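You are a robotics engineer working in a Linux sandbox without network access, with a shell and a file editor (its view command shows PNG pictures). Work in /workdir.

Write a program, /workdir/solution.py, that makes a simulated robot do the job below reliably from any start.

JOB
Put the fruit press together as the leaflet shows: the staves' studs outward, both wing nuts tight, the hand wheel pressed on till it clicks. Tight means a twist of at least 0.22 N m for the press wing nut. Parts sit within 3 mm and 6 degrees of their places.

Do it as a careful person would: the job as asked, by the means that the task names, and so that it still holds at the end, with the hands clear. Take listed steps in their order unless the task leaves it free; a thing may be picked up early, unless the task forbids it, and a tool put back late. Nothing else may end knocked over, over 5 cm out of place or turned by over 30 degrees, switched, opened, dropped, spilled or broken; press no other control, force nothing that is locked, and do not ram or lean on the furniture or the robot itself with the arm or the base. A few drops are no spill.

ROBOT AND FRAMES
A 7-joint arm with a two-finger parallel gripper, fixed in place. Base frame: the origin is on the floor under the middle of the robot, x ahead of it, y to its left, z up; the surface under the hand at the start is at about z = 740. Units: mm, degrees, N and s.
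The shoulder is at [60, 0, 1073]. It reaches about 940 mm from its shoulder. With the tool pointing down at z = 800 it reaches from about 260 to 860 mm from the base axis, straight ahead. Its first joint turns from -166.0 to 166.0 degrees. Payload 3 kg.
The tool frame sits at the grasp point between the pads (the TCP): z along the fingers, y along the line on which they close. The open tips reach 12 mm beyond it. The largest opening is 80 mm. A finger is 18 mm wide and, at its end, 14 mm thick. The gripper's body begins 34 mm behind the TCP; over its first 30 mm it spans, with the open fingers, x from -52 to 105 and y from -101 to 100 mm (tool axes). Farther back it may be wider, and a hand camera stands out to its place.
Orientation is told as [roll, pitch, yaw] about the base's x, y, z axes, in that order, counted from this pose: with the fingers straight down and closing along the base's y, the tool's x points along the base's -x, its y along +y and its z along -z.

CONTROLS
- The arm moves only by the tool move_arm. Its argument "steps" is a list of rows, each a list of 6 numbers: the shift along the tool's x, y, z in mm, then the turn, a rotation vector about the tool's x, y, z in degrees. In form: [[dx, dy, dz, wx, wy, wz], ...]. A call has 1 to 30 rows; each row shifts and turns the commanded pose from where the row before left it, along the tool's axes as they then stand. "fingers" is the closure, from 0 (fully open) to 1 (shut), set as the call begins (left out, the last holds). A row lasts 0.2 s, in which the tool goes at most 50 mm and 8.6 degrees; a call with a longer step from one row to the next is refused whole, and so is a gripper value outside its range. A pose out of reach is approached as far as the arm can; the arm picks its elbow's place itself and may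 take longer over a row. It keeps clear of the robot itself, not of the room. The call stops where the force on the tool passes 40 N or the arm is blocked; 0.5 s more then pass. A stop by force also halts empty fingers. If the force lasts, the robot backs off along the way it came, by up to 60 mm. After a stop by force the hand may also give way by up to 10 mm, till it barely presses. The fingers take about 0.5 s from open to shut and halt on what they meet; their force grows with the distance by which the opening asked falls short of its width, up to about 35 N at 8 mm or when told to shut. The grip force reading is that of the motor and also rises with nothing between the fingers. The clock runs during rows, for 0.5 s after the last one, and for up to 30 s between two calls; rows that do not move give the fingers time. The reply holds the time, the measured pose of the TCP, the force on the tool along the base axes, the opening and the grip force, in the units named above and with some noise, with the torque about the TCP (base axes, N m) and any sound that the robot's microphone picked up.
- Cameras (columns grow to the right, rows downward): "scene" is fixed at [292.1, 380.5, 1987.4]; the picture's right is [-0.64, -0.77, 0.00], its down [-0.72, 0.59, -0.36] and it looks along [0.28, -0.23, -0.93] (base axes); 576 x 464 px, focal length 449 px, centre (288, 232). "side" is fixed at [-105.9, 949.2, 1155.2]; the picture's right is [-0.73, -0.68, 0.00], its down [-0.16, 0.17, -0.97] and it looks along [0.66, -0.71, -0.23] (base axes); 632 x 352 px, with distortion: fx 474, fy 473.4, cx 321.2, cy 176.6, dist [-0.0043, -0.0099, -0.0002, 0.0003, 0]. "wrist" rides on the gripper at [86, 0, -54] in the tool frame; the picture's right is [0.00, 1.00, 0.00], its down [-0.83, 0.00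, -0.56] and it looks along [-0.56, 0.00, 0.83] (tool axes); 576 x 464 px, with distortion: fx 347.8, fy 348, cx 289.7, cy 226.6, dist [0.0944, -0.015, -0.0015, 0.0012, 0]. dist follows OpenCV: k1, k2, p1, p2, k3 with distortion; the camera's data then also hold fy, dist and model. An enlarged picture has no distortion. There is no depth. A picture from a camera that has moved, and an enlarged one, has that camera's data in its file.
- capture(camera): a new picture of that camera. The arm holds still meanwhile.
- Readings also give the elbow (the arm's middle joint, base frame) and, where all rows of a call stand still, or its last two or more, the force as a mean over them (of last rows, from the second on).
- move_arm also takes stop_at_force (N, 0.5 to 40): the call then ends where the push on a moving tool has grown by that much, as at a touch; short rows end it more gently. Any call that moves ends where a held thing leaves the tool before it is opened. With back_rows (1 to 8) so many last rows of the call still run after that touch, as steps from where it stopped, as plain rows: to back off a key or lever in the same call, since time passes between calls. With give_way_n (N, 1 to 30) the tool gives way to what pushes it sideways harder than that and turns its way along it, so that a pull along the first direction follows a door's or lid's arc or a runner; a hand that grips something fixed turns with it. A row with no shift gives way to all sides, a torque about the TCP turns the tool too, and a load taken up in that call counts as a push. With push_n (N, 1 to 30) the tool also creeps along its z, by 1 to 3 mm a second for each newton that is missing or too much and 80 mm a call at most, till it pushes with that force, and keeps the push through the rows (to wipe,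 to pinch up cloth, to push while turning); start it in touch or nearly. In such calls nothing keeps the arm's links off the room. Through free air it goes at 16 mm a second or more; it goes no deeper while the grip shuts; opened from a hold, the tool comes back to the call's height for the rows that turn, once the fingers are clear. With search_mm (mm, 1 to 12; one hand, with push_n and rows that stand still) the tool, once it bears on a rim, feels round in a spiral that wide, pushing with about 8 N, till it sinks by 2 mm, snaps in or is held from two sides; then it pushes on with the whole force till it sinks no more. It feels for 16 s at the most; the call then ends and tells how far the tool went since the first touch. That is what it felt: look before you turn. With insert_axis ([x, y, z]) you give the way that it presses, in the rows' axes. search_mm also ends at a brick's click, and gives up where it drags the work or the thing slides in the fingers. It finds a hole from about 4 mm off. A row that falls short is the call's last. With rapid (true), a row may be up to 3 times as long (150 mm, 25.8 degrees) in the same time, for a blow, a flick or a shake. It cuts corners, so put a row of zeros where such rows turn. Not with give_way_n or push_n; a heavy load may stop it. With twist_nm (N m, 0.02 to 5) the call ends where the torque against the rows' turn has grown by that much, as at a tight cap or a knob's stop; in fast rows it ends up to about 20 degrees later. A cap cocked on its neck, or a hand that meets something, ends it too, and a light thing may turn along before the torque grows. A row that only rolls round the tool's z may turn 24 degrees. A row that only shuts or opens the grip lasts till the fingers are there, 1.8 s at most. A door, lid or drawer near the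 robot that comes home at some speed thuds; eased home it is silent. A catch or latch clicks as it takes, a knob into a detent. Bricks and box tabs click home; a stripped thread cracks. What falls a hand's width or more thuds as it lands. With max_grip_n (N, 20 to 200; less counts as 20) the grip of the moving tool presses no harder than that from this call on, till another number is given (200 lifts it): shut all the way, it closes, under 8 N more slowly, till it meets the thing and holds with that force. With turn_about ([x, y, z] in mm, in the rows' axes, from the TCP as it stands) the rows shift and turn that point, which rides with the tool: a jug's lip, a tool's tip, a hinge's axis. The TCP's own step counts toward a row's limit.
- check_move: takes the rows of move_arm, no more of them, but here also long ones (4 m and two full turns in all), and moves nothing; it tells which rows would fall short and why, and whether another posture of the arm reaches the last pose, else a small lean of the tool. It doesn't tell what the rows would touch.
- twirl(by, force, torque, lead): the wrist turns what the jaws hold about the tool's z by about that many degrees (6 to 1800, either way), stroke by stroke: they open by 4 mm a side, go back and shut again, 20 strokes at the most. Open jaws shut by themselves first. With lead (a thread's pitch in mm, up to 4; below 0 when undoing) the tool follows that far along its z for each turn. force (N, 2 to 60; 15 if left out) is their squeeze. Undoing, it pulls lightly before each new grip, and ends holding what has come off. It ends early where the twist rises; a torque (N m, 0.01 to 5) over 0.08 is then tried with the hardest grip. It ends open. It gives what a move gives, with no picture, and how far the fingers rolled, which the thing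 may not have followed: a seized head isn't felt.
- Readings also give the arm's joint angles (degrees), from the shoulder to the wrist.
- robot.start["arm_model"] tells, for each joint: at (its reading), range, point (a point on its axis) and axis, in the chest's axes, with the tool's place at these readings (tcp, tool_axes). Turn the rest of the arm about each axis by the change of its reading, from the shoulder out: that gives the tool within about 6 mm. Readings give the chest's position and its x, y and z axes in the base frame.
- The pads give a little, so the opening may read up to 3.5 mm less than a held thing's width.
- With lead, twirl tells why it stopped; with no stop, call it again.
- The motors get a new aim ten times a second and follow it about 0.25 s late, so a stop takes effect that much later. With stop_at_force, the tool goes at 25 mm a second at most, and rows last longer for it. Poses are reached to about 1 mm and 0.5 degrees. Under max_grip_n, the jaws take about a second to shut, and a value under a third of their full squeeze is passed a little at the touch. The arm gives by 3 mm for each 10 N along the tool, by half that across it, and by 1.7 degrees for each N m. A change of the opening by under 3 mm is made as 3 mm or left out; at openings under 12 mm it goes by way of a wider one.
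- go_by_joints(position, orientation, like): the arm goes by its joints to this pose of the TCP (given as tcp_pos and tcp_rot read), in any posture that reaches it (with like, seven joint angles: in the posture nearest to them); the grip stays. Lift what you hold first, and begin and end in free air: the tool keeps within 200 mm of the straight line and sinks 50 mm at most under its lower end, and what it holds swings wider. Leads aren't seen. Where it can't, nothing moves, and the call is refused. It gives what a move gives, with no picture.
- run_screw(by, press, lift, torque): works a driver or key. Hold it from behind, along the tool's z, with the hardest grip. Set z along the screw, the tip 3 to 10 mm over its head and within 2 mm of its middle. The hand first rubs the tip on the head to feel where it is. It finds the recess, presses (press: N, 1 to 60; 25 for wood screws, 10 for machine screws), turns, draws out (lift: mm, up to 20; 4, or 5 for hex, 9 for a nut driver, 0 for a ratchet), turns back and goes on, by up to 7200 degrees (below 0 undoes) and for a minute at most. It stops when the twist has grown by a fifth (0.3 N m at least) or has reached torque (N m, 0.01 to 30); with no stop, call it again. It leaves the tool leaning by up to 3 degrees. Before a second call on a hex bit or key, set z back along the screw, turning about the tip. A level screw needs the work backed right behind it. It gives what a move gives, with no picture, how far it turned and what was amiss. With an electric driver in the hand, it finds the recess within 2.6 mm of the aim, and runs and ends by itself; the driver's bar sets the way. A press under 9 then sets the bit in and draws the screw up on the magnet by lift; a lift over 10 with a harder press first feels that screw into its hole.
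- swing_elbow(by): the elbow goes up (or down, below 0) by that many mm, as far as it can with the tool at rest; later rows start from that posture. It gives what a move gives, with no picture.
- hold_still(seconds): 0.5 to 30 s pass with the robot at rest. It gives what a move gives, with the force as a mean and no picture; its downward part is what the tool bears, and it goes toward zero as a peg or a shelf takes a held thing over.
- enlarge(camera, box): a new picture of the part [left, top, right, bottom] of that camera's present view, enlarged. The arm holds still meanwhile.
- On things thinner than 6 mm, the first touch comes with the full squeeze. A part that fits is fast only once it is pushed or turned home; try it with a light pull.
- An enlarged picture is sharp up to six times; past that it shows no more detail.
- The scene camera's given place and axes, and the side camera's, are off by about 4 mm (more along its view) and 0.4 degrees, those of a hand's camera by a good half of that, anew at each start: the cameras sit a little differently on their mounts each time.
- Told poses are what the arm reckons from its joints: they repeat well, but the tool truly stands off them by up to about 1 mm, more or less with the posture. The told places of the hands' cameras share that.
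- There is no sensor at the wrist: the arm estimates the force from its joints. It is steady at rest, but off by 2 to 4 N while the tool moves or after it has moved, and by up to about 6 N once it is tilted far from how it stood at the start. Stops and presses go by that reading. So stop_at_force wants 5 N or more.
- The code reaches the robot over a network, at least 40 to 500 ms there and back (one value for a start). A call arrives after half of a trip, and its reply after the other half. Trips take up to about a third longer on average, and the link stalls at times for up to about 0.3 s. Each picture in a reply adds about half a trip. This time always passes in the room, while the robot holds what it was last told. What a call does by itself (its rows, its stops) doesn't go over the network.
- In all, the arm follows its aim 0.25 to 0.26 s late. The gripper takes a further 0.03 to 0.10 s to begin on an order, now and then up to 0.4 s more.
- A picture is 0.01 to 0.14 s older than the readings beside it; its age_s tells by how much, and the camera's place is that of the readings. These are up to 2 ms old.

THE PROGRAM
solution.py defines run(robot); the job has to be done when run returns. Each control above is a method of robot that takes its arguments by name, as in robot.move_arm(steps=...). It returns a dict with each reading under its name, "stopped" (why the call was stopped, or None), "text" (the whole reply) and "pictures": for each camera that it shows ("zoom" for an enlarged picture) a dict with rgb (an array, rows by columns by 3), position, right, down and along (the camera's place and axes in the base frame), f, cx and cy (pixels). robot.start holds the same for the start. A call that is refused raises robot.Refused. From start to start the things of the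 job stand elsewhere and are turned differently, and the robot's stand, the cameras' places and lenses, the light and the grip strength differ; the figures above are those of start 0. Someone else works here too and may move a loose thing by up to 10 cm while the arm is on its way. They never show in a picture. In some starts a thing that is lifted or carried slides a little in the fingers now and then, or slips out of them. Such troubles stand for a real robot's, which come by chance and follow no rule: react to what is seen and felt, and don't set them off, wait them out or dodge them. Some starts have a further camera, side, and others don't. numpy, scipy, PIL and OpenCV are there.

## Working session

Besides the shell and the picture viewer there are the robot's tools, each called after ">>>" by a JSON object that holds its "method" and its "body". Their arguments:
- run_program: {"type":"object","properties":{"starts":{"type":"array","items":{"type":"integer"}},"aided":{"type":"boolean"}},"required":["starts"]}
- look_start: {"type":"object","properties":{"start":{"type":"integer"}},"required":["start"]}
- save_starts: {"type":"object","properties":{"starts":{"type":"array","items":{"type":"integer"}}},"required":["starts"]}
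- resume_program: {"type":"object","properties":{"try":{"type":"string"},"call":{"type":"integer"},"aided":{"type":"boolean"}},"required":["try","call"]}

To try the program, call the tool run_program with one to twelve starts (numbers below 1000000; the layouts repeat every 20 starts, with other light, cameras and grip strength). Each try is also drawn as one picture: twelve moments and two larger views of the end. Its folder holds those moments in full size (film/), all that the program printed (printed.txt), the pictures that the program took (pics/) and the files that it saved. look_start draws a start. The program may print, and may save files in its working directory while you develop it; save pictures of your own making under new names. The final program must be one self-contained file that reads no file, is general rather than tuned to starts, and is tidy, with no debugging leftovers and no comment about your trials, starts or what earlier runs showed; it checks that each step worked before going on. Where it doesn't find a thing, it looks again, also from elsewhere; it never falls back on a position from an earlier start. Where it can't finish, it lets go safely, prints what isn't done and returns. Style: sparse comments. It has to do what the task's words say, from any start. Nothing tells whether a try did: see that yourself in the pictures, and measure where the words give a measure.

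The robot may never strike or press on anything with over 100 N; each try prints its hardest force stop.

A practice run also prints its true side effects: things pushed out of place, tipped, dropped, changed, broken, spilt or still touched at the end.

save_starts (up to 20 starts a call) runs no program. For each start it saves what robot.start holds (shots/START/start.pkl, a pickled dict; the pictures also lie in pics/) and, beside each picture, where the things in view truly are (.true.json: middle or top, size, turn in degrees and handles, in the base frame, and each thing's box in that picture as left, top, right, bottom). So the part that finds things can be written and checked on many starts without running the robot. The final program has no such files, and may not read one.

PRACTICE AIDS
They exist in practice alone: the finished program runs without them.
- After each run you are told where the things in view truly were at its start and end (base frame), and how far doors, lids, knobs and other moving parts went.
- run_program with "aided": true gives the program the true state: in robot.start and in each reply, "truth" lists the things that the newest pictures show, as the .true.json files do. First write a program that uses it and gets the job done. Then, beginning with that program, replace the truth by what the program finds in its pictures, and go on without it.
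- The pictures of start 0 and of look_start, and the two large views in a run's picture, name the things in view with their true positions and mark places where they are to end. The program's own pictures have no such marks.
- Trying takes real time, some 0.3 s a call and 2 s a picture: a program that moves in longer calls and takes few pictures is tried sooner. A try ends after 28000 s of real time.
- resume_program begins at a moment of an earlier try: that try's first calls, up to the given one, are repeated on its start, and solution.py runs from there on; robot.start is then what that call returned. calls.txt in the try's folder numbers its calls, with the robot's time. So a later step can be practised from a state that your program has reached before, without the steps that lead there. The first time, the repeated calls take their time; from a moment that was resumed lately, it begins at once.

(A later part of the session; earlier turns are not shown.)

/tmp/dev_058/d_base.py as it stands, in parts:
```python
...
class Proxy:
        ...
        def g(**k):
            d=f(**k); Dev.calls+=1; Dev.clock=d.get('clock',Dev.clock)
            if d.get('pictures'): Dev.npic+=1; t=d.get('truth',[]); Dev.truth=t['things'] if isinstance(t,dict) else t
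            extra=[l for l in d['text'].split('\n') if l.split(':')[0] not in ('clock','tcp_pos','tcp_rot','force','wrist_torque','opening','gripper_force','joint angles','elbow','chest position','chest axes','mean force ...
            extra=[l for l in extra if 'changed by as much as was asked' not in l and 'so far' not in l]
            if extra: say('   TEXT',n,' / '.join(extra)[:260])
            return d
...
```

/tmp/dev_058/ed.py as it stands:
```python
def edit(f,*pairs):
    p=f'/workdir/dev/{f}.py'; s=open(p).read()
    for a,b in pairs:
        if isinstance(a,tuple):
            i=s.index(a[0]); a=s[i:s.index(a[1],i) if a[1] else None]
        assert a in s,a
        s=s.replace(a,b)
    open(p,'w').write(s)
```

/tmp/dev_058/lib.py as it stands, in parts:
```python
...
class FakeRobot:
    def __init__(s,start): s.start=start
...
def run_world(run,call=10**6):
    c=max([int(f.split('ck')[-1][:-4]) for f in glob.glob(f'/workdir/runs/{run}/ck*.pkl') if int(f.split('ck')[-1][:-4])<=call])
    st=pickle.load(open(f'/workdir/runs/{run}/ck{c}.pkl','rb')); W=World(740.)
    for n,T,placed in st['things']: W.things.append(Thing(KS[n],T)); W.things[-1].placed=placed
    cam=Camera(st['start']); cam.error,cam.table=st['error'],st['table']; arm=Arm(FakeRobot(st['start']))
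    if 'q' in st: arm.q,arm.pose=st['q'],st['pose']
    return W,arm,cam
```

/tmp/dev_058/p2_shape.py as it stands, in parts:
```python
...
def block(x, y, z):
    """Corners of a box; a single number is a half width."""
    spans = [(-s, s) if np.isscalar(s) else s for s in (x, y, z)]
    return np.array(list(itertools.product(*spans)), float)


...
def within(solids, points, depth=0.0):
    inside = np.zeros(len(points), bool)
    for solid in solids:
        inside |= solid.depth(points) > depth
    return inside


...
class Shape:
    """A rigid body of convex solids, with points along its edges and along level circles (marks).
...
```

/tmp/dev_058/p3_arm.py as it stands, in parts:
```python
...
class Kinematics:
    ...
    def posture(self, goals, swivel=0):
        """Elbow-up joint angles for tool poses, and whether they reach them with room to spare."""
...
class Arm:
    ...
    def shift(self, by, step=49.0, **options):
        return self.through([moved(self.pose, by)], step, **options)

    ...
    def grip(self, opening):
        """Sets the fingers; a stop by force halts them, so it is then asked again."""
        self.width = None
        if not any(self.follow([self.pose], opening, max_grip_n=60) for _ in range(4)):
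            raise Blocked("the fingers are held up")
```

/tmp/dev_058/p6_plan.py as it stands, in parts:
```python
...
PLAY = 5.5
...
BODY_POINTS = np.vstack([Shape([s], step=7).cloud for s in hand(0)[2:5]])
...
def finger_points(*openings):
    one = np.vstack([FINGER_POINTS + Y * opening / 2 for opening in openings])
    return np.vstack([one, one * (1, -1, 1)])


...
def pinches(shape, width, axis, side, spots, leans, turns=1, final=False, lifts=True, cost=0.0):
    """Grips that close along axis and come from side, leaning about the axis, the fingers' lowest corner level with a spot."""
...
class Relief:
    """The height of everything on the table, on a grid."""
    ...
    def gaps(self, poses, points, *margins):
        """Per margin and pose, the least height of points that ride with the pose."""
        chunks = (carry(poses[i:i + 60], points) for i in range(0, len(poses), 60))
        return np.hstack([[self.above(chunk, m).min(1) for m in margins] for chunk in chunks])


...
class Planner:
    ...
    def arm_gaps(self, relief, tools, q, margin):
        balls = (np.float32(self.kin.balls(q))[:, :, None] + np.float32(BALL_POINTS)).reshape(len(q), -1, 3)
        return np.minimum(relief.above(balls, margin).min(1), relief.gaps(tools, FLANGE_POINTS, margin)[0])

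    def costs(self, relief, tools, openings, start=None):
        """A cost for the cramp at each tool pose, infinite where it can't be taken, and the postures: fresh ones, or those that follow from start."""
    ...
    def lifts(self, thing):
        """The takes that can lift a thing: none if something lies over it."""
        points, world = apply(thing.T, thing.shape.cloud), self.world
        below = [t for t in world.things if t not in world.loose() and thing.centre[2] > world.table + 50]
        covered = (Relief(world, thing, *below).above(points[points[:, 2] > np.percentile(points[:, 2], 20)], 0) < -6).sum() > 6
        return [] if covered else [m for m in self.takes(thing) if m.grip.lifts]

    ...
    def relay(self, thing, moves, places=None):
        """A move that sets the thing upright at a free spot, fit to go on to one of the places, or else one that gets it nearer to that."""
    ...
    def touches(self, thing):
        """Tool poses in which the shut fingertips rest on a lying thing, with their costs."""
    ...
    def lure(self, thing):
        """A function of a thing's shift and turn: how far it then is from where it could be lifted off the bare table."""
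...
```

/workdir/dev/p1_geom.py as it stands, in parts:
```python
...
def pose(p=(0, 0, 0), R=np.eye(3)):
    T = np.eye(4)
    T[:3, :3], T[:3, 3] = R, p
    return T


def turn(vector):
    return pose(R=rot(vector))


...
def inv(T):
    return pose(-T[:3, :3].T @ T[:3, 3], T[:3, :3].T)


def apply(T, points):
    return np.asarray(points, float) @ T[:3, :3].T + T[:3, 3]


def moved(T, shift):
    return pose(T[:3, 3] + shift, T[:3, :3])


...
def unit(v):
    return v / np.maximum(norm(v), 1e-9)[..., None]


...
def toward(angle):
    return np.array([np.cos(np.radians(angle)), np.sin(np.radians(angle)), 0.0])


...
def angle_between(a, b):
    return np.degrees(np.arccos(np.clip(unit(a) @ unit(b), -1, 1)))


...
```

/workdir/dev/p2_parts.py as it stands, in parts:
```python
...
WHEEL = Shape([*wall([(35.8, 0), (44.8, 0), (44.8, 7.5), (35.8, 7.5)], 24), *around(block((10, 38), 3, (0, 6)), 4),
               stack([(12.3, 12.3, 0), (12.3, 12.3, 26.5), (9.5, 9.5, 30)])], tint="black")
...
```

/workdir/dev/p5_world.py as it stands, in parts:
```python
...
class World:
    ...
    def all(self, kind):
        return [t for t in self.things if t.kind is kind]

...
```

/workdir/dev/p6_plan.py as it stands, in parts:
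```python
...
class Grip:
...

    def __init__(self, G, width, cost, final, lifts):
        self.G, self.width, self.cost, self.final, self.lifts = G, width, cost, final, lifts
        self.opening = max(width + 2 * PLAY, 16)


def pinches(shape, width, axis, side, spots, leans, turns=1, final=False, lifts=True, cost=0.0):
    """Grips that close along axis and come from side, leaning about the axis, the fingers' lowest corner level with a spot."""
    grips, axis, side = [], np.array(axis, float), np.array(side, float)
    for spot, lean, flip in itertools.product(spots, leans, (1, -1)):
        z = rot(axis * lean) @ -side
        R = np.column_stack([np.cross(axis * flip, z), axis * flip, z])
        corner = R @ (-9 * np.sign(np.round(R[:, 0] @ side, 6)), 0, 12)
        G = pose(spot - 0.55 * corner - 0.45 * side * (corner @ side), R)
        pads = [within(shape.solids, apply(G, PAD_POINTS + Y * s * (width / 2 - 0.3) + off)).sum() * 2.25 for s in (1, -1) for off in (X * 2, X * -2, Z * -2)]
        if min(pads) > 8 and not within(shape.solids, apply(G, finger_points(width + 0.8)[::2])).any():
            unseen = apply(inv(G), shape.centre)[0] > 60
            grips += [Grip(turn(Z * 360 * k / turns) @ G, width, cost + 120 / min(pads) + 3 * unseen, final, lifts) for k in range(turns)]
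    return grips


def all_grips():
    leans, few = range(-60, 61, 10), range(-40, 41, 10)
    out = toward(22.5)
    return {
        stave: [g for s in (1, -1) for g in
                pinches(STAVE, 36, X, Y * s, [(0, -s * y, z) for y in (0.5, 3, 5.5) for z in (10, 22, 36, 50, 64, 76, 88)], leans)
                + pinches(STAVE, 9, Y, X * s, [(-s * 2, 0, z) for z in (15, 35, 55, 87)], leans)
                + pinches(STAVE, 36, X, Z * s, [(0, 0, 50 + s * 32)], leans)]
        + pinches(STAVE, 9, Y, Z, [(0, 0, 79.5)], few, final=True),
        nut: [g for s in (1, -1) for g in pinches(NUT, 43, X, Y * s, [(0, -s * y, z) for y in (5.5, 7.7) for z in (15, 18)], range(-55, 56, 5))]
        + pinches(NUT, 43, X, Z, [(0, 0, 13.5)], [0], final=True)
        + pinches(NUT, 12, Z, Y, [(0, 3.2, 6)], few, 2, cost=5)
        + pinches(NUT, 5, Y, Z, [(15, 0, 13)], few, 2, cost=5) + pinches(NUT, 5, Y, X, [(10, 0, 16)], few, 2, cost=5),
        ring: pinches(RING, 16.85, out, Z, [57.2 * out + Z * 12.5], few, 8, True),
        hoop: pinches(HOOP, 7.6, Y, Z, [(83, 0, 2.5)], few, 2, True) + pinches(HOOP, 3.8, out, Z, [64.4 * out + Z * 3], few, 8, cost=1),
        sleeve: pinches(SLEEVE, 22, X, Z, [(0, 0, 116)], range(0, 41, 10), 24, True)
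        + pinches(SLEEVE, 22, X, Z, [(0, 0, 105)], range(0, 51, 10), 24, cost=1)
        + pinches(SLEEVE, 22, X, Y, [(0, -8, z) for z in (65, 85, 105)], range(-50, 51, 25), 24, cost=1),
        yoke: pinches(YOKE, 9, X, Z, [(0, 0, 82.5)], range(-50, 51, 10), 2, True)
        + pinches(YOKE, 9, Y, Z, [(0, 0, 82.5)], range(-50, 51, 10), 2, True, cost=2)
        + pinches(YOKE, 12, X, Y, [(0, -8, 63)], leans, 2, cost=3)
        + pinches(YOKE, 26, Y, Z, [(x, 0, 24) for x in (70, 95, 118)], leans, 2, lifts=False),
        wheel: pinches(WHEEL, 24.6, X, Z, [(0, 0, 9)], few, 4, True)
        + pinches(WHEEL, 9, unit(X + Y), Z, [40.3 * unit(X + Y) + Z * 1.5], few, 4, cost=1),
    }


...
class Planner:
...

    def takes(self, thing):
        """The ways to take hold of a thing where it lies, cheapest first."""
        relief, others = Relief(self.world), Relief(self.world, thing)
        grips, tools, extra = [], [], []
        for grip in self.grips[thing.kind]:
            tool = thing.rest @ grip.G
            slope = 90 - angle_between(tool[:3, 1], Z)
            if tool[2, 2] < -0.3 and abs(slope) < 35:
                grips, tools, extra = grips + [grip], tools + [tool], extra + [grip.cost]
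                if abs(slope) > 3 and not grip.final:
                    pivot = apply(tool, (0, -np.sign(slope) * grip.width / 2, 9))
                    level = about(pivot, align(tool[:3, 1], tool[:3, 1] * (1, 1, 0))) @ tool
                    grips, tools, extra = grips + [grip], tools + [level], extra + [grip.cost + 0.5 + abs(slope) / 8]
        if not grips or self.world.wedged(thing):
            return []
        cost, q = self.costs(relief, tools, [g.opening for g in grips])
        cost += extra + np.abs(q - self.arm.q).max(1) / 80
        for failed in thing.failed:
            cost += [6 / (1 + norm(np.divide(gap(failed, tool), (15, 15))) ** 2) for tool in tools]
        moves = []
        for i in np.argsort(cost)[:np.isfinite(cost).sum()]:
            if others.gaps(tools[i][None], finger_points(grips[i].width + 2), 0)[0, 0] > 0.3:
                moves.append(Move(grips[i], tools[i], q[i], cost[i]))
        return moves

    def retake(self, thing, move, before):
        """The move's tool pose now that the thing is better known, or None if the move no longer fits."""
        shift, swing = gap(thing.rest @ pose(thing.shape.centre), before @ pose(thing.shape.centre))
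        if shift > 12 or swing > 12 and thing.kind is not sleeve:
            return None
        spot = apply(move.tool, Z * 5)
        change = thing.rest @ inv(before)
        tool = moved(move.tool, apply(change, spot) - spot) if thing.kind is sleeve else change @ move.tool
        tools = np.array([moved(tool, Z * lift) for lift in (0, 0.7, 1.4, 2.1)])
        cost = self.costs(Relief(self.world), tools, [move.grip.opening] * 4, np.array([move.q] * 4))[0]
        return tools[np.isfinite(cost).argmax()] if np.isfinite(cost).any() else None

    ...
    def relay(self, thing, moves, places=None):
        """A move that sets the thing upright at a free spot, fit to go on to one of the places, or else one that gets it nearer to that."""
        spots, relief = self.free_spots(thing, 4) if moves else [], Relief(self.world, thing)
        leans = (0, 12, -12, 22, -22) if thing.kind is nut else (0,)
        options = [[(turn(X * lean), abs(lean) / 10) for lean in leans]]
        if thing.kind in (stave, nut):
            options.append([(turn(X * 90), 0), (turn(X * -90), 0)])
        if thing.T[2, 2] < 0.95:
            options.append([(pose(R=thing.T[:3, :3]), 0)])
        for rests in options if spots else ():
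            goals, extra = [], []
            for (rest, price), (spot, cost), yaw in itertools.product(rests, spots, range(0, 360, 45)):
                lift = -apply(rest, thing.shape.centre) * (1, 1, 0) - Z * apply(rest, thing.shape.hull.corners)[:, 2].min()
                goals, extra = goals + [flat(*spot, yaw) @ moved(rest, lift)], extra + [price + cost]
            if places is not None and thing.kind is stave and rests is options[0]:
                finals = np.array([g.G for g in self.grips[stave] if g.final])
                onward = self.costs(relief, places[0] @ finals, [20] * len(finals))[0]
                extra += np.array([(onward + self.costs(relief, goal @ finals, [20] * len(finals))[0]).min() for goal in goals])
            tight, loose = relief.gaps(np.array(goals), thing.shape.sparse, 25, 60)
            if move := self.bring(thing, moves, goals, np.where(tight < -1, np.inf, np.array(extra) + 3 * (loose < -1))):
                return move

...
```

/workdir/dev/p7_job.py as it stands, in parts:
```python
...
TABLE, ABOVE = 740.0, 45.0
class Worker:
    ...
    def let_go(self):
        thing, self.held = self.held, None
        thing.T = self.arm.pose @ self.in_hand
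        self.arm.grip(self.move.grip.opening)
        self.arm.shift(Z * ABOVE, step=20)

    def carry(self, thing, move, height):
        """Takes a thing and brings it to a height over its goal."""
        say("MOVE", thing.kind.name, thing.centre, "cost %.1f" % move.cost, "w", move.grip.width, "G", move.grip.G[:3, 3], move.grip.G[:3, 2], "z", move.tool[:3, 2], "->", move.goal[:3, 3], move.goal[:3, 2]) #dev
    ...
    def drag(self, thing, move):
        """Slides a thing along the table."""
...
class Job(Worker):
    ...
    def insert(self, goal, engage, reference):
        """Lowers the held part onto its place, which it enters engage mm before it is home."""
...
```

View /tmp/a.png

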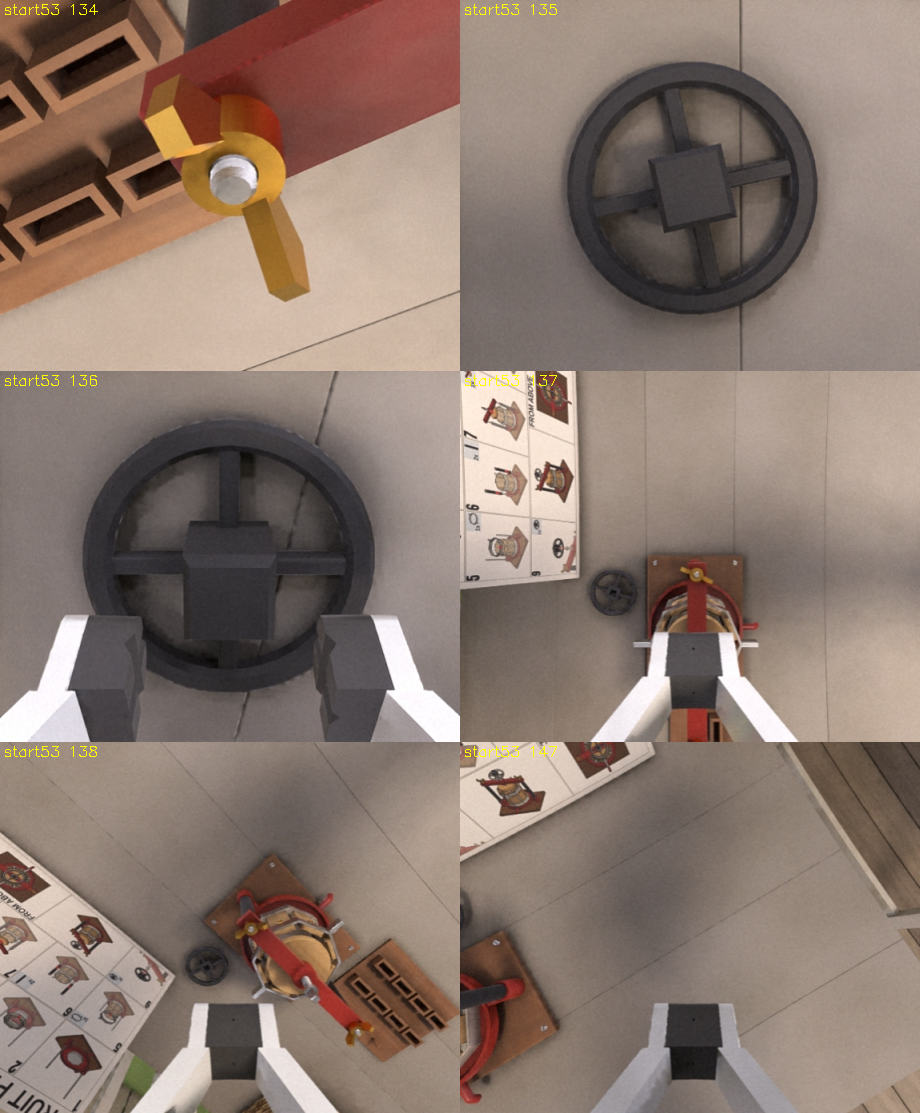

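```bash
cd /workdir; sed -n 18,40p runs/059_start53/log.txt | cut -c1-250; cat dev/d_base.py; ls dev; ls runs/059_start53 | head -40
```

```text
97 c48 p17 orient [85.5 32.7 67.7 42. ] 0.00
100 c50 p18 rack 1 0.41 0.47 [-0.6 -1.  -0. ] 0.06
100 c50 p18 refit yoke 0.66 [-0.7 -0.5 -0.1] 0.06
106 c52 p19 rack 1 0.36 0.40 [-0.7  0.7 -0. ] 0.10
106 c52 p19 refit sleeve 0.75 [-1.4 -0.1  0.7] 0.77
106 c52 p19 MOVE sleeve [ 741.8 -268.7  809.6] cost 6.5 w 22 G [  0.   0. 117.] [ 0.  0. -1.] z [-0.  0. -1.] -> [ -45.6 -598.2  739.9] [0. 0. 1.]
110 c55 p20 refit sleeve 0.77 [0.5 0.6 0.2] 0.48
113 c57 p20 down [ 0.2  0.3 -0.4] [ 2.3 -1.8  4.2] False
114 c58 p20 gripped 20.30 22 39.10 [ 1.9 -1.2  4.4]
124 c64 p21 in hand sleeve 0.91 [-0.6 -0.3  0.5] [ 0.  -0.  -0.1]  91 87 87 62 80 80 80
126 c66 p21 lower 1.67 [ 1.8 -0.7  4.7] False
128 c68 p21 DRAG stave [ 747.9 -516.1  746.3] 9.5 to [ 661.  -539.4  746.3] 0.00 [ 0.4  0.1 -0.9] y0.00 False
148 c72 p21 lower 3.65 [-0.4 -1.1  1.1] True
151 c76 p21 pressed [-0.1  1.3  9.8] 1.10 -2.45
154 c77 p21    TEXT move_arm stopped in row 8: the force on the tool passed its limit at 40 N (the readings are from after the stop); the commanded pose is now the measured one
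154 c77 p21 dragged [-28.4  -8.6   0.3] [ 0.5 -2.   0.4]
162 c82 p22 refit stave 0.68 [ 5.3 -8.1  3.6] 179.57
162 c82 p22 orient [33.  84.2 40.9 69.1] 0.00
162 c82 p22 DRAG stave [ 933.  -110.7  745.5] -0.5 to [834.  -11.7 745.5] 0.00 [ 0.5 -0.3 -0.8] y0.00 False
179 c87 p22 lower 5.82 [-0.5 -1.4  2.5] True
183 c91 p22 pressed [-3.1 -0.3  9.1] 2.00 -0.28
189 c92 p22 dragged [-98.2  99.2  -6.8] [ 2.7 -1.9  2. ]
194 c95 p23 refit stave 0.01 [0.6 0.5 4.5] 179.97

# ---- dev
import time, pickle, traceback, os
np.set_printoptions(precision=1, suppress=True, linewidth=200)
class Dev: out=None; t0=time.time(); calls=0; clock=0; truth=[]; npic=0; ck=0; off=np.zeros(3)
def say(*x):
    if Dev.out: print('%.0f c%d p%d'%(Dev.clock,Dev.calls,Dev.npic),*['%.2f'%v if isinstance(v,float) else v for v in x],file=Dev.out,flush=True)
def check(thing):
    c=[t for t in Dev.truth if t['name'].endswith(thing.kind.name)]
    if c:
        t=min(c,key=lambda t:norm(t['centre']-thing.centre))
        say('   truth',thing.kind.name,'err',thing.centre-t['centre'],'tilt %.1f/%s'%(angle_between(thing.T[:3,2],Z),t['tilt']),'yaw %.1f'%wrap(heading(thing.T[:3,0])+180-t['yaw']))
def keep(job,thing,view,before):
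    c=[t for t in Dev.truth if t['name'].endswith(thing.kind.name)]
    if c: pickle.dump(dict(kind=thing.kind.name,before=before,told=view.told,f=view.f,middle=view.middle,jpg=cv2.imencode('.png',view.rgb)[1],opening=job.arm.opening,error=job.camera.error,table=job.camera.table,mount=job.camera.mount,final=job.move.grip.final,truth=min(c,key=lambda t:norm(t['centre']-thing.centre))),open('held%d.pkl'%Dev.calls,'wb'))
def checkpoint(job):
    Dev.ck+=1
    st=dict(things=[(t.kind.name,t.T,t.placed) for t in job.world.things],error=job.camera.error,table=job.camera.table,start=Dev.start,calls=Dev.calls,q=job.arm.q,pose=job.arm.pose)
    pickle.dump(st,open('ck%d.pkl'%Dev.calls,'wb')); say('CHECKPOINT',Dev.calls)
class Proxy:
    def __init__(s,r,start=None): s.r=r; s.start=start or r.start; s.Refused=r.Refused; Dev.start={k:(v if k!='pictures' else {n:v[n] for n in ('wrist','scene') if n in v}) for k,v in s.start.items()}
    def __getattr__(s,n):
        f=getattr(s.r,n)
        def g(**k):
            d=f(**k); Dev.calls+=1; Dev.clock=d.get('clock',Dev.clock)
            if d.get('pictures'): Dev.npic+=1; t=d.get('truth',[]); Dev.truth=t['things'] if isinstance(t,dict) else t
            extra=[l for l in d['text'].split('\n') if l.split(':')[0] not in ('clock','tcp_pos','tcp_rot','force','wrist_torque','opening','gripper_force','joint angles','elbow','chest position','chest axes','mean force','truth',"joints allow a turn about the tool's z of") and not d.get('pictures')]
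            extra=[l for l in extra if 'changed by as much as was asked' not in l and 'so far' not in l]
            if extra: say('   TEXT',n,' / '.join(extra)[:260])
            return d
        return g
def restore(robot,path):
    st=pickle.load(open(path,'rb')); job=Job(Proxy(robot,st['start'])); K={k.name:k for k in LOOSE+[press,rack,leaflet,basket]}
    for n,T,placed in st['things']: job.world.things.append(Thing(K[n],T)); job.world.things[-1].placed=placed
    job.camera.error,job.camera.table=st['error'],st['table']
    job.arm.note(robot.start); Dev.calls=st['calls']; return job
_run=run
def run(robot):
    Dev.out=open('log.txt','w'); Dev.t0=time.time()
    try: main(robot)
    except Exception: say('EXC',traceback.format_exc()); print('EXC',traceback.format_exc()[-300:])
    import resource; say('END',time.time()-Dev.t0,'cpu',time.process_time(),'MB',resource.getrusage(0).ru_maxrss//1024)
def main(robot): _run(Proxy(robot))
def peek(arm): pass
aimstat.py
arm0.py
build.py
d_a.py
d_b.py
d_base.py
d_c.py
d_e.py
d_j.py
d_k.py
d_p.py
d_w.py
d_w0.py
d_w1.py
d_x.py
dragstat.py
ed.py
heldstat.py
heldtune.py
lg.sh
lib.py
lib0.py
meas1.py
meas2.py
meas3.py
meas4.py
measure.py
mkworlds.py
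mont.py
ori.py
p1_geom.py
p2_parts.py
p2_shape.py
p3_arm.py
p4_view.py
p5_world.py
p6_plan.py
p7_job.py
pp.py
pp2.py
runstat.py
sim.py
sv.py
t_collect.py
t_touch.py
tintstat.py
top.py
util.py
worlds0.pkl
worlds1.pkl
calls.txt
ck203.pkl
ck242.pkl
ck276.pkl
ck312.pkl
ck348.pkl
ck385.pkl
ck422.pkl
ck455.pkl
ck507.pkl
ck530.pkl
ck550.pkl
ck573.pkl
ck593.pkl
ck786.pkl
ck940.pkl
film
film.png
log.txt
pics
printed.txt
solution.py
```

```bash
cd /workdir; sed -n 150,221p dev/p5_world.py; for s in 30 37 50 57 59; do echo == $s; grep -E "SQUEEZE|SLIP|LOST|BLOCKED n|BLOCKED t|DRAG|MET|TROUBLE|TEXT.*force" runs/059_start$s/log.txt | cut -c1-110; done
```

```text
    def refit(self, thing, view):
        """Follows a thing into a new view; tells whether it is still there."""
        self.follow_rack([view])
        shape, others = thing.shape, self.screens(thing.centre, thing)
        doubt = np.array(thing.doubt) * (0.4, 0.4, 0.25, 0.4, 0.4, 0.4)
        rolls = thing.kind.rolls + [END_FOR_END] * (thing.kind is stave and not thing.known)
        T, quality = max((fit(shape, thing.T @ roll, [view], doubt, (9, 6, 4, 2, 1), others) for roll in rolls), key=lambda f: f[1])
        say("refit", thing.kind.name, "%.2f" % quality, apply(T, shape.centre) - thing.centre, gap(T, thing.T)[1]) #dev
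        if quality < thing.kind.near:
            self.poor_eyes.append(view.eye)
            return False
        thing.views = thing.views[-2:] * bool(norm(apply(T, shape.centre) - thing.centre) < 5) + [view]
        thing.T = fit(shape, T, thing.views, doubt, (1.5, 0.8), others)[0]
        if thing.kind is stave:
            self.orient(thing, others)
        if thing.kind is sleeve and thing.T[2, 2] < -0.05:
            thing.T = thing.T @ about(SLEEVE.centre, rot(X * 180))
        thing.known = True
        self.settle(thing, view.eye)
        return True

    def follow_rack(self, views):
        """Notes if the rack has moved, together with whatever is on it; a long way is only told from several views."""
        for holder in self.all(rack):
            others, T, facing = self.screens(holder.centre, holder), holder.T, heading(holder.T[:, 0])
            stays = fit(RACK, T, views, (1, 1, 1, 0.05, 0.05, 0.3), (2, 1), others)[1]
            if stays > 0.5:
                continue
            if len(views) > 1:
                T = search(RACK, UPRIGHT, views, T[:3, 3], 130, 1, (facing - 25, facing + 25))[0][1]
            T, quality = fit(RACK, T, views, (6, 6, 0.1, 0.05, 0.05, 2), (12, 9, 6, 3, 1.5, 1), others)
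            if quality: say("rack", len(views), "%.2f %.2f" % (stays, quality), apply(T, RACK.centre) - holder.centre, gap(T, holder.T)[1]) #dev
            if quality > max(0.4, stays + 0.15):
                riders = [t for t in self.loose() if t.centre[2] > self.table + 11 and (np.abs(apply(inv(holder.T), t.centre) - RACK.centre)[:2] < (90, 110)).all()]
                shift = T @ inv(holder.T)
                for thing in [holder] + [t for t in riders if not t.known or t.kind is sleeve]:
                    thing.T = shift @ thing.T

    def settle(self, thing, eye):
        """Moves a thing along the line of sight onto the table if it all but touches it, and out of the press and the rack."""
        ray, cloud = (eye - thing.centre) / (eye - thing.centre)[2], apply(thing.T, thing.shape.cloud)
        height, supports = cloud[:, 2].min() - self.table, self.all(press) + self.all(rack) * (thing.kind is not sleeve)
        for lift in np.arange(10.0) - height * (height < 3):
            if not any(within(t.shape.solids, apply(inv(t.T), cloud + ray * lift), 1.2).any() for t in supports if t is not thing):
                break
        else:
            lift = -height * (height < 3)
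        thing.T = moved(thing.T, ray * lift)

    def orient(self, thing, others):
        """Tells a stave's top by its bevel, and its front by the stud."""
        trials = []
        for flip, bonus in (((0, 0, 0), 0.05 * thing.known), (X * 180, 0), (Y * 180, 0), (Z * 180, 0)):
            T, quality = fit(STAVE, thing.T @ about(Z * 50, rot(flip)), thing.views, ANYHOW, (2, 1, 0.6), others)
            sunk = max(0, self.table - 1 - apply(T, STAVE.hull.corners)[:, 2].min())
            trials.append((quality + bonus + 0.35 * stud_sign(T, thing.views, others) - 0.03 * sunk - 0.08 * (T[2, 2] < -0.95), T))
        thing.T = max(trials, key=lambda t: t[0])[1]
        say('orient', np.array([t[0] for t in trials]) * 100, stud_sign(thing.T, thing.views, others)) #dev

    def seek_backdrop(self, kind, views):
        """The leaflet and the basket face the same way as the press."""
        base = self.all(press)[0].T
        facing = heading(base[:, 0])
        guesses = search(kind.shape, UPRIGHT, views, base[:3, 3], 700, 20, (facing - 12, facing + 14), eye=(-400, 0, 500))
        for score, T in guesses:
            if score > 0.2 and apply(inv(base), T[:3, 3])[0] > 120 and not self.taken(kind.shape, T):
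                self.things.append(Thing(kind, T))
                self.things[-1].q = score #dev
                return


== 30
175 c88 p24 DRAG stave [586.6 696.1 746.6] -0.9 to [474.  631.1 746.6] 0.00 [ 0.6  0.4 -0.8] y0.00 False
251 c120 p28 DRAG yoke [827.5 497.2 789.3] 5.1 to [792.2 461.8 789.3] 0.00 [ 0.6  0.1 -0.8] y0.00 False
325 c159 p33 SLIP ring [ 680.7  -52.9 1000. ]
325 c159 p33 LOST ring [626.9 -72.  760. ]
925 c562 p105 LOST wing nut [ 538.9 -133.   752.4]
1119 c724 p115 LOST wing nut [441.5 315.9 752.4]
1128 c733 p119 LOST wing nut [438.  305.5 752.4]
1305 c886 p127 SLIP hand wheel [ 771.2 -286.   887.3]
1305 c886 p127 LOST hand wheel [ 769.  -283.8  760. ]
== 37
197 c97 p25 DRAG stave [843.  392.6 746. ] 7.1 to [800.6 350.2 746. ] -30.00 [ 0.5  0.1 -0.9] y0.00 False
301 c155 p34 SLIP stave [ 412.4 -158.3  859.2]
301 c155 p34 LOST stave [ 413.6 -155.3  760. ]
431 c238 p49 SLIP stave [389.  545.6 856.7]
431 c238 p49 LOST stave [390.7 544.2 760. ]
432 c239 p49 MET [390.3 545.6 856.6] [ 430.1  545.  1005.3] [ 56.4  31.4   2.5 107.8  -2.1  40.4  15.8] [48.  
492 c275 p57 SLIP stave [383.1 552.3 853.1]
492 c275 p57 LOST stave [390.4 545.1 760. ]
552 c311 p65 SLIP stave [327.4 443.  846.3]
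552 c311 p65 LOST stave [329.3 440.6 760. ]
662 c376 p77 SLIP stave [ 498.9  449.1 1067. ]
662 c376 p77 LOST stave [499.3 451.6 760. ]
816 c478 p95 SLIP stave [410.  342.5 858.8]
816 c478 p95 LOST stave [414.  343.4 760. ]
836 c492 p99 SLIP stave [406.6 339.  868. ]
836 c492 p99 LOST stave [410.8 339.7 760. ]
== 50
139 c66 p21 DRAG stave [585.7 695.1 745.6] -0.9 to [473.1 630.1 745.6] 0.00 [ 0.5  0.3 -0.8] y0.00 False
184 c81 p22 LOST stave [472.6 630.1 736.5]
194 c87 p25 DRAG yoke [826.1 496.5 789.4] 4.8 to [790.8 461.2 789.4] 0.00 [ 0.6  0.1 -0.8] y0.00 False
248 c116 p28 DRAG stave [567.5 683.1 745.6] -0.9 to [427.5 683.1 745.6] 0.00 [ 0.3  0.4 -0.9] y0.00 False
707 c373 p70 LOST stave [615.7 -79.8 790. ]
1296 c750 p118 LOST wing nut [440.1 315.9 752.4]
== 57
221 c96 p26 DRAG stave [843.4 392.9 746.7] 10.1 to [803.4 323.6 746.7] -40.00 [ 0.5  0.1 -0.9] y0.00 False
== 59
151 c67 p20 DRAG stave [894.2 253.7 747.2] 19.3 to [836.2 238.2 747.2] 0.00 [ 0.4  0.3 -0.9] y0.32 False
189 c82 p21 DRAG stave [678.4 355.2 748.4] 3.8 to [518.4 355.2 748.4] 0.00 [-0.  -0.2 -1. ] y0.00 False
249 c110 p24 DRAG stave [844.1 244.4 747.5] 12.8 to [822.9 265.7 747.5] -15.00 [-0.   0.3 -0.9] y0.00 False
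322 c144 p28 DRAG stave [584.  688.3 745.7] -1.7 to [445.5 608.3 745.7] 0.00 [ 0.5  0.3 -0.8] y0.00 False
1297 c727 p111 LOST wing nut [ 486.6 -257.7  752.4]
```

```bash
cd /workdir; cp -r dev /tmp/dev_059; cat dev/ed.py; cat dev/d_w.py | head -30; cat > /tmp/e1.py <<'EOF'
import sys; sys.path.insert(0,'/workdir/dev')
from ed import edit
edit('p6_plan',
("""    def __init__(self, G, width, cost, final, lifts):
        self.G, self.width, self.cost, self.final, self.lifts = G, width, cost, final, lifts
        self.opening = max(width + 2 * PLAY, 16)
""","""    def __init__(self, G, width, cost, final, lifts, play=PLAY):
        self.G, self.width, self.cost, self.final, self.lifts = G, width, cost, final, lifts
        self.opening = max(width, 5) + 2 * play
"""),
("final=False, lifts=True, cost=0.0):","final=False, lifts=True, cost=0.0, play=PLAY):"),
("3 * unseen, final, lifts) for k","3 * unseen, final, lifts, play) for k"),
("    out = toward(22.5)\n","    out, between = toward(22.5), toward(45)\n"),
("""        + pinches(WHEEL, 9, unit(X + Y), Z, [40.3 * unit(X + Y) + Z * 1.5], few, 4, cost=1),
""","""        + pinches(WHEEL, 10.2, between, -Z, [39.7 * between + Z * 8.5], range(-60, 61, 5), 4, cost=1, play=1.8)
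        + pinches(WHEEL, 7.5, Z, between, [30 * between + Z * 3.75], few, 4, cost=1),
"""),
("""    def takes(self, thing):
        \"\"\"The ways to take hold of a thing where it lies, cheapest first.\"\"\"
        relief, others = Relief(self.world), Relief(self.world, thing)
""","""    def obstacles(self, thing):
        \"\"\"What the hand has to keep off to take a thing; the grips between an upturned wheel's spokes are too snug for the grid.\"\"\"
        return Relief(self.world, thing) if thing.kind is wheel and thing.T[2, 2] < 0 else Relief(self.world)

    def takes(self, thing):
        \"\"\"The ways to take hold of a thing where it lies, cheapest first.\"\"\"
        relief, others = self.obstacles(thing), Relief(self.world, thing)
"""),
("cost = self.costs(Relief(self.world), tools, [move.grip.opening] * 4","cost = self.costs(self.obstacles(thing), tools, [move.grip.opening] * 4"),
("""        if thing.T[2, 2] < 0.95:
""","""        if thing.kind is wheel and thing.T[2, 2] < 0.5:
            options.append([(turn(toward(axis) * tilt), tilt / 4) for axis in range(45, 360, 90) for tilt in (50, 60, 70)])
        if thing.T[2, 2] < 0.95:
"""))
edit('p7_job',
("""        self.arm.grip(self.move.grip.opening)
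        self.arm.shift(Z * ABOVE, step=20)
""","""        self.arm.grip(self.move.grip.opening)
        if thing.kind is wheel and 0 < thing.T[2, 2] < 0.8:  # set down on its edge, it sinks flat as the fingers draw out
            self.arm.shift(self.arm.pose[:3, 2] * -90, 5, stop_at_force=10)
        self.arm.shift(Z * ABOVE, step=20)
"""))
EOF
python3 /tmp/e1.py
cat > /tmp/t1.py <<'EOF'
exec(open('/workdir/dev/lib.py').read())
W,arm,cam=run_world('059_start53')
P=Planner(W,arm)
print(len(P.grips[wheel]), sorted({(g.width,round(angle_between(g.G[:3,2],Z)),round(g.cost,1),g.opening) for g in P.grips[wheel]}))
w=W.all(wheel)[0]; base=W.all(press)[0].T
for yaw in (0,20,45,70):
  for tilt in (180,140):
    R=turn(Z*yaw)@turn(X*tilt); w.T=moved(R,np.array([625.8,-573.4,740])-apply(R,WHEEL.centre)*(1,1,0)-Z*apply(R,WHEEL.hull.corners)[:,2].min())
    for k in range(3):
        t=time.time(); L=P.lifts(w); m=P.relay(w,L)
        print(yaw,tilt,k,len(L),'%.1fs'%(time.time()-t),m and (round(m.cost,1),round(angle_between(m.grip.G[:3,2],Z)),m.tool[:3,2],m.goal[:3,3],round(angle_between(m.goal[:3,2],Z)),round(angle_between((m.goal@m.grip.G)[:3,2],-Z))))
        if not m or m.goal[2,2]>0: break
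        w.T=m.goal
EOF
python3 /tmp/t1.py
```

```text
def edit(f,*pairs):
    p=f'/workdir/dev/{f}.py'; s=open(p).read()
    for a,b in pairs:
        if isinstance(a,tuple):
            i=s.index(a[0]); a=s[i:s.index(a[1],i) if a[1] else None]
        assert a in s,a
        s=s.replace(a,b)
    open(p,'w').write(s)
def peek(arm):
    Dev.n=getattr(Dev,'n',0)+1
    if Dev.n%2==1:
        arm.robot.capture(camera='wrist'); say('peek',[(t['centre'],t['tilt']) for t in Dev.truth if norm(np.array(t['centre'])-(640,450,800))<110])
def main(robot):
    job=Dev.job=restore(robot,'/workdir/runs/042_start34/ck184.pkl'); job.upset=False
    w,arm=job.world,job.arm
    for k in range(8):
        stuck=min(w.all(stave),key=lambda t:norm(t.centre-(630,439,799)))
        if norm(stuck.centre-(630,439,799))>100: break
        say('round',stuck.centre,stuck.T[:3,2],w.wedged(stuck)); 
        if not job.free_up([stuck]): say('nothing to try'); break
        check(stuck)
        if stuck.trail:
            stuck.T=moved(stuck.T,X*9); job.inspect(stuck); check(stuck); say('after',apply(inv(w.all(rack)[0].T),stuck.centre),stuck.T[:3,2],w.wedged(stuck))
            break
    job.leave()
144 [(7.5, 90, np.float64(1.7), 18.5), (7.5, 90, np.float64(1.8), 18.5), (24.6, 140, np.float64(0.5), 35.6), (24.6, 150, np.float64(0.5), 35.6), (24.6, 160, np.float64(0.5), 35.6), (24.6, 170, np.float64(0.5), 35.6), (24.6, 180, np.float64(0.4), 35.6)]
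0 180 0 0 0.1s None
0 140 0 0 0.1s None
20 180 0 0 0.1s None
20 140 0 0 0.1s None
45 180 0 0 0.1s None
45 140 0 0 0.1s None
70 180 0 0 0.1s None
70 140 0 0 0.1s None
```

```bash
cd /workdir; sed -n 1,93p dev/p1_geom.py | grep -nE "^def " ; grep -n "class Shape" -A32 dev/p2_shape.py | head -60; cat > /tmp/e2.py <<'EOF'
import sys; sys.path.insert(0,'/workdir/dev')
from ed import edit
edit('p6_plan',
("pinches(WHEEL, 10.2, between","pinches(chord, 10.2, between"),
("    out, between = toward(22.5), toward(45)\n","    out, between = toward(22.5), toward(45)\n    chord = Shape([apply(turn(Z * 45), block((34.6, 44.8), 10, (0, 7.5)))])  # the wheel's rim, as flat pads meet it\n"))
EOF
python3 /tmp/e2.py; cat >> /tmp/t1.py <<'EOF'
for g in P.grips[wheel][::8]:
    if g.width==10.2: print(round(angle_between(g.G[:3,2],Z)),[int(within(WHEEL.solids,apply(g.G,finger_points(o)),m).sum()) for o in (g.opening,11) for m in (0,1)],end=' ')
EOF
python3 /tmp/t1.py
```

```text
18:def rot(vector):
22:def rotvec(R):
26:def pose(p=(0, 0, 0), R=np.eye(3)):
32:def turn(vector):
36:def flat(x, y, z, yaw):
40:def inv(T):
44:def apply(T, points):
48:def moved(T, shift):
52:def about(point, R):
56:def norm(v):
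60:def unit(v):
64:def heading(v):
68:def toward(angle):
72:def wrap(angle, period=360.0):
76:def angle_between(a, b):
80:def align(a, b):
85:def gap(A, B):
89:def line(A, B, step=40.0, swing=8.0):
94:class Shape:
95-    """A rigid body of convex solids, with points along its edges and along level circles (marks).
96-
97-    The solids have the colour named by tint, the plain ones have any other."""
98-
99-    def __init__(self, solids, plain=(), marks=(), tint=None, step=3.0):
100-        self.tint = tint
101-        self.tinted = [Solid(s) for s in solids]
102-        self.solids = self.tinted + [Solid(s) for s in plain]
103-        corners = np.vstack([s.corners for s in self.solids])
104-        self.hull = Solid(corners[ConvexHull(corners).vertices])
105-        self.centre, self.radius = self.hull.centre, self.hull.radius
106-        rows = [row for solid in self.solids for row in solid.bare_edges(step, [s for s in self.solids if s is not solid])]
107-        for r, z, at, up in marks:
108-            rows += [(c, unit(np.cross(Z, c - (*at, z))), Z * up, Z * up) for c in circle(r, z, max(12, round(6.3 * r / step)), at)]
109-        self.points, self.tangents, self.n1, self.n2 = np.array(rows).transpose(1, 0, 2)
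110-        bend = (self.n1 * self.n2).sum(1)
111-        self.sharp = (bend < 0.9) | (bend > 0.99999)
112-        self.coloured = within(self.tinted, self.points, -0.01) & (bend < 0.99999) & bool(tint)
113-        grain = max(4.0, step)
114-        skin = np.vstack([corners, self.points] + [s.skin(grain) for s in self.solids])
115-        self.cloud = skin[np.unique((skin / grain).round(), axis=0, return_index=True)[1]]
116-        self.sparse = self.cloud[::1 + len(self.cloud) // 400]
117-
118-    def hides(self, T, points, eye, solids=None):
119-        back = inv(T)
120-        points, eye = apply(back, points), apply(back, eye)
121-        hidden = np.zeros(len(points), bool)
122-        if self.hull.grazed(points, eye).any():
123-            for solid in solids or self.solids:
124-                hidden |= solid.hides(points, eye)
125-        return hidden
126-
344 [(7.5, 90, np.float64(1.7), 18.5), (7.5, 90, np.float64(1.8), 18.5), (10.2, 0, np.float64(2.1), 13.799999999999999), (10.2, 5, np.float64(2.6), 13.799999999999999), (10.2, 10, np.float64(2.8), 13.799999999999999), (10.2, 15, np.float64(3.0), 13.799999999999999), (10.2, 20, np.float64(3.2), 13.799999999999999), (10.2, 25, np.float64(3.4), 13.799999999999999), (10.2, 30, np.float64(3.5), 13.799999999999999), (10.2, 35, np.float64(3.7), 13.799999999999999), (10.2, 40, np.float64(3.8), 13.799999999999999), (10.2, 45, np.float64(3.5), 13.799999999999999), (10.2, 50, np.float64(3.7), 13.799999999999999), (10.2, 55, np.float64(3.7), 13.799999999999999), (10.2, 60, np.float64(3.4), 13.799999999999999), (24.6, 140, np.float64(0.5), 35.6), (24.6, 150, np.float64(0.5), 35.6), (24.6, 160, np.float64(0.5), 35.6), (24.6, 170, np.float64(0.5), 35.6), (24.6, 180, np.float64(0.4), 35.6)]
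0 180 0 0 0.1s None
0 140 0 0 0.1s None
20 180 0 0 0.1s None
20 140 0 0 0.1s None
45 180 0 0 0.1s None
45 140 0 0 0.1s None
70 180 0 0 0.1s None
70 140 0 0 0.1s None
60 [2, 0, 1, 0] 55 [0, 0, 0, 0] 50 [0, 0, 0, 0] 45 [0, 0, 0, 0] 40 [0, 0, 0, 0] 35 [0, 0, 0, 0] 30 [0, 0, 0, 0] 25 [4, 0, 2, 0] 20 [5, 0, 3, 2] 15 [6, 0, 3, 3] 10 [6, 0, 3, 3] 5 [3, 0, 3, 1] 0 [1, 0, 0, 0] 5 [4, 0, 3, 1] 10 [5, 0, 3, 3] 15 [5, 0, 3, 3] 20 [4, 0, 3, 2] 25 [4, 0, 2, 0] 30 [0, 0, 0, 0] 35 [0, 0, 0, 0] 40 [0, 0, 0, 0] 45 [0, 0, 0, 0] 50 [0, 0, 0, 0] 55 [0, 0, 0, 0] 60 [0, 0, 0, 0] 
```

```bash
cd /workdir; cat > /tmp/t2.py <<'EOF'
exec(open('/workdir/dev/lib.py').read())
W,arm,cam=run_world('059_start53')
P=Planner(W,arm)
w=W.all(wheel)[0]; base=W.all(press)[0].T
print(apply(inv(base),np.array([625.8,-573.4,740])), apply(inv(base),W.all(leaflet)[0].T[:3,3]))
def put(xy,yaw,tilt):
    R=turn(Z*yaw)@turn(X*tilt); w.T=moved(R,np.array([*xy,740])-apply(R,WHEEL.centre)*(1,1,0)-Z*apply(R,WHEEL.hull.corners)[:,2].min())
for yaw in (0,30,60):
    put((625.8,-573.4),yaw,180)
    rel=P.obstacles(w); G=[g for g in P.grips[wheel] if g.width==10.2]; tools=np.array([w.T@g.G for g in G])
    f=rel.gaps(tools,finger_points(13.8),1.5)[0]>0.8; b=rel.gaps(tools,BODY_POINTS,4.5)[0]>2.5; q,ok=P.kin.posture(tools); a=P.arm_gaps(rel,tools,q,8)>7
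    print(yaw,f.sum(),b.sum(),ok.sum(),a.sum(),(f&b).sum(),(f&b&ok).sum(),(f&b&ok&a).sum())
    t=time.time(); lure=P.lure(w); m=P.drag(w,lure); print(len(P.touches(w)),lure(Z*0,0),m and (m.cost,m.tool[:3,2],apply(m.goal,WHEEL.centre)),time.time()-t)
for xy in ((300,-450),(350,-620),(500,-150)):
 for yaw in (0,25,50):
  for tilt in (180,140):
    put(xy,yaw,tilt)
    for k in range(3):
        t=time.time(); L=P.lifts(w); m=P.relay(w,L)
        print(xy,yaw,tilt,k,len(L),'%.1fs'%(time.time()-t),m and (round(float(m.cost),1),round(angle_between(m.grip.G[:3,2],Z)),m.tool[:3,2],m.goal[:3,3],round(angle_between(m.goal[:3,2],Z)),round(angle_between((m.goal@m.grip.G)[:3,2],-Z))))
        if not m or m.goal[2,2]>0: break
        w.T=m.goal
EOF
python3 /tmp/t2.py
```

```text
[157.74 -63.16   0.  ] [ 210.67 -298.34    0.04]
0 168 22 83 9 22 5 0
0 140.05805848977406 None 4.8255815505981445
30 192 29 76 5 29 4 0
0 136.27700713964737 None 5.042843341827393
60 151 12 80 5 12 6 0
0 132.84554963457117 None 4.906514406204224
(300, -450) 0 180 0 127 0.4s (2.7, 0, array([ 0., -0., -1.]), array([ 272.43, -456.44,  769.99]), 180, 0)
(300, -450) 0 180 1 149 0.4s (2.7, 0, array([ 0., -0., -1.]), array([ 272.43, -456.44,  769.99]), 180, 0)
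(300, -450) 0 180 2 149 0.4s (2.7, 0, array([ 0., -0., -1.]), array([ 272.43, -456.44,  769.99]), 180, 0)
(300, -450) 0 140 0 173 0.3s (24.2, 60, array([ 0.61,  0.15, -0.78]), array([ 175.58, -482.72,  779.11]), 60, 60)
(300, -450) 25 180 0 133 0.4s (2.7, 0, array([ 0., -0., -1.]), array([ 272.43, -456.44,  769.99]), 180, 0)
(300, -450) 25 180 1 135 0.4s (2.7, 0, array([ 0., -0., -1.]), array([ 272.43, -456.44,  769.99]), 180, 0)
(300, -450) 25 180 2 135 0.4s (2.7, 0, array([ 0., -0., -1.]), array([ 272.43, -456.44,  769.99]), 180, 0)
(300, -450) 25 140 0 169 0.3s (24.4, 60, array([ 0.49,  0.39, -0.78]), array([ 175.58, -482.72,  779.11]), 60, 60)
(300, -450) 50 180 0 136 0.4s (2.7, 0, array([ 0., -0., -1.]), array([ 272.43, -456.44,  769.99]), 180, 0)
(300, -450) 50 180 1 140 0.4s (2.7, 0, array([ 0., -0., -1.]), array([ 272.43, -456.44,  769.99]), 180, 0)
(300, -450) 50 180 2 140 0.4s (2.7, 0, array([ 0., -0., -1.]), array([ 272.43, -456.44,  769.99]), 180, 0)
(300, -450) 50 140 0 172 0.3s (23.7, 60, array([-0.51, -0.37, -0.78]), array([ 281.61, -447.26,  779.12]), 60, 60)
(350, -620) 0 180 0 122 0.4s (3.5, 0, array([ 0., -0., -1.]), array([ 219.41, -474.17,  769.98]), 180, 0)
(350, -620) 0 180 1 137 0.4s (2.7, 0, array([ 0., -0., -1.]), array([ 219.41, -474.17,  769.98]), 180, 0)
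(350, -620) 0 180 2 137 0.4s (2.7, 0, array([ 0., -0., -1.]), array([ 219.41, -474.17,  769.98]), 180, 0)
(350, -620) 0 140 0 165 0.3s (23.8, 60, array([ 0.61,  0.15, -0.78]), array([ 228.6 , -464.99,  779.11]), 60, 60)
(350, -620) 25 180 0 109 0.4s (3.5, 0, array([ 0., -0., -1.]), array([ 219.41, -474.17,  769.98]), 180, 0)
(350, -620) 25 180 1 141 0.4s (2.6, 0, array([ 0., -0., -1.]), array([ 219.41, -474.17,  769.98]), 180, 0)
(350, -620) 25 180 2 141 0.4s (2.6, 0, array([ 0., -0., -1.]), array([ 219.41, -474.17,  769.98]), 180, 0)
(350, -620) 25 140 0 170 0.3s (23.8, 60, array([ 0.49,  0.39, -0.78]), array([ 228.6 , -464.99,  779.11]), 60, 60)
(350, -620) 50 180 0 113 0.4s (3.4, 0, array([ 0., -0., -1.]), array([ 219.41, -474.17,  769.98]), 180, 0)
(350, -620) 50 180 1 136 0.4s (2.7, 0, array([ 0., -0., -1.]), array([ 219.41, -474.17,  769.98]), 180, 0)
(350, -620) 50 180 2 136 0.4s (2.7, 0, array([ 0., -0., -1.]), array([ 219.41, -474.17,  769.98]), 180, 0)
(350, -620) 50 140 0 163 0.3s (24.0, 60, array([ 0.28,  0.56, -0.78]), array([ 228.6 , -464.99,  779.11]), 60, 60)
(500, -150) 0 180 0 138 0.4s (4.0, 0, array([ 0., -0., -1.]), array([ 272.43, -456.44,  769.99]), 180, 0)
(500, -150) 0 180 1 138 0.4s (2.7, 0, array([-0., -0., -1.]), array([ 272.43, -456.44,  769.99]), 180, 0)
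(500, -150) 0 180 2 138 0.4s (2.7, 0, array([-0., -0., -1.]), array([ 272.43, -456.44,  769.99]), 180, 0)
(500, -150) 0 140 0 182 0.3s (23.5, 60, array([-0.61,  0.15, -0.78]), array([ 281.61, -447.26,  779.12]), 60, 60)
(500, -150) 25 180 0 127 0.4s (4.0, 0, array([ 0., -0., -1.]), array([ 272.43, -456.44,  769.99]), 180, 0)
(500, -150) 25 180 1 135 0.4s (2.7, 0, array([ 0., -0., -1.]), array([ 272.43, -456.44,  769.99]), 180, 0)
(500, -150) 25 180 2 135 0.4s (2.7, 0, array([ 0., -0., -1.]), array([ 272.43, -456.44,  769.99]), 180, 0)
(500, -150) 25 140 0 172 0.3s (23.7, 60, array([-0.62, -0.12, -0.78]), array([ 281.61, -447.26,  779.12]), 60, 60)
(500, -150) 50 180 0 143 0.4s (4.0, 0, array([ 0., -0., -1.]), array([ 272.43, -456.44,  769.99]), 180, 0)
(500, -150) 50 180 1 140 0.4s (2.7, 0, array([ 0., -0., -1.]), array([ 272.43, -456.44,  769.99]), 180, 0)
(500, -150) 50 180 2 140 0.4s (2.7, 0, array([ 0., -0., -1.]), array([ 272.43, -456.44,  769.99]), 180, 0)
(500, -150) 50 140 0 175 0.3s (23.8, 60, array([-0.51, -0.37, -0.78]), array([ 281.61, -447.26,  779.12]), 60, 60)
```

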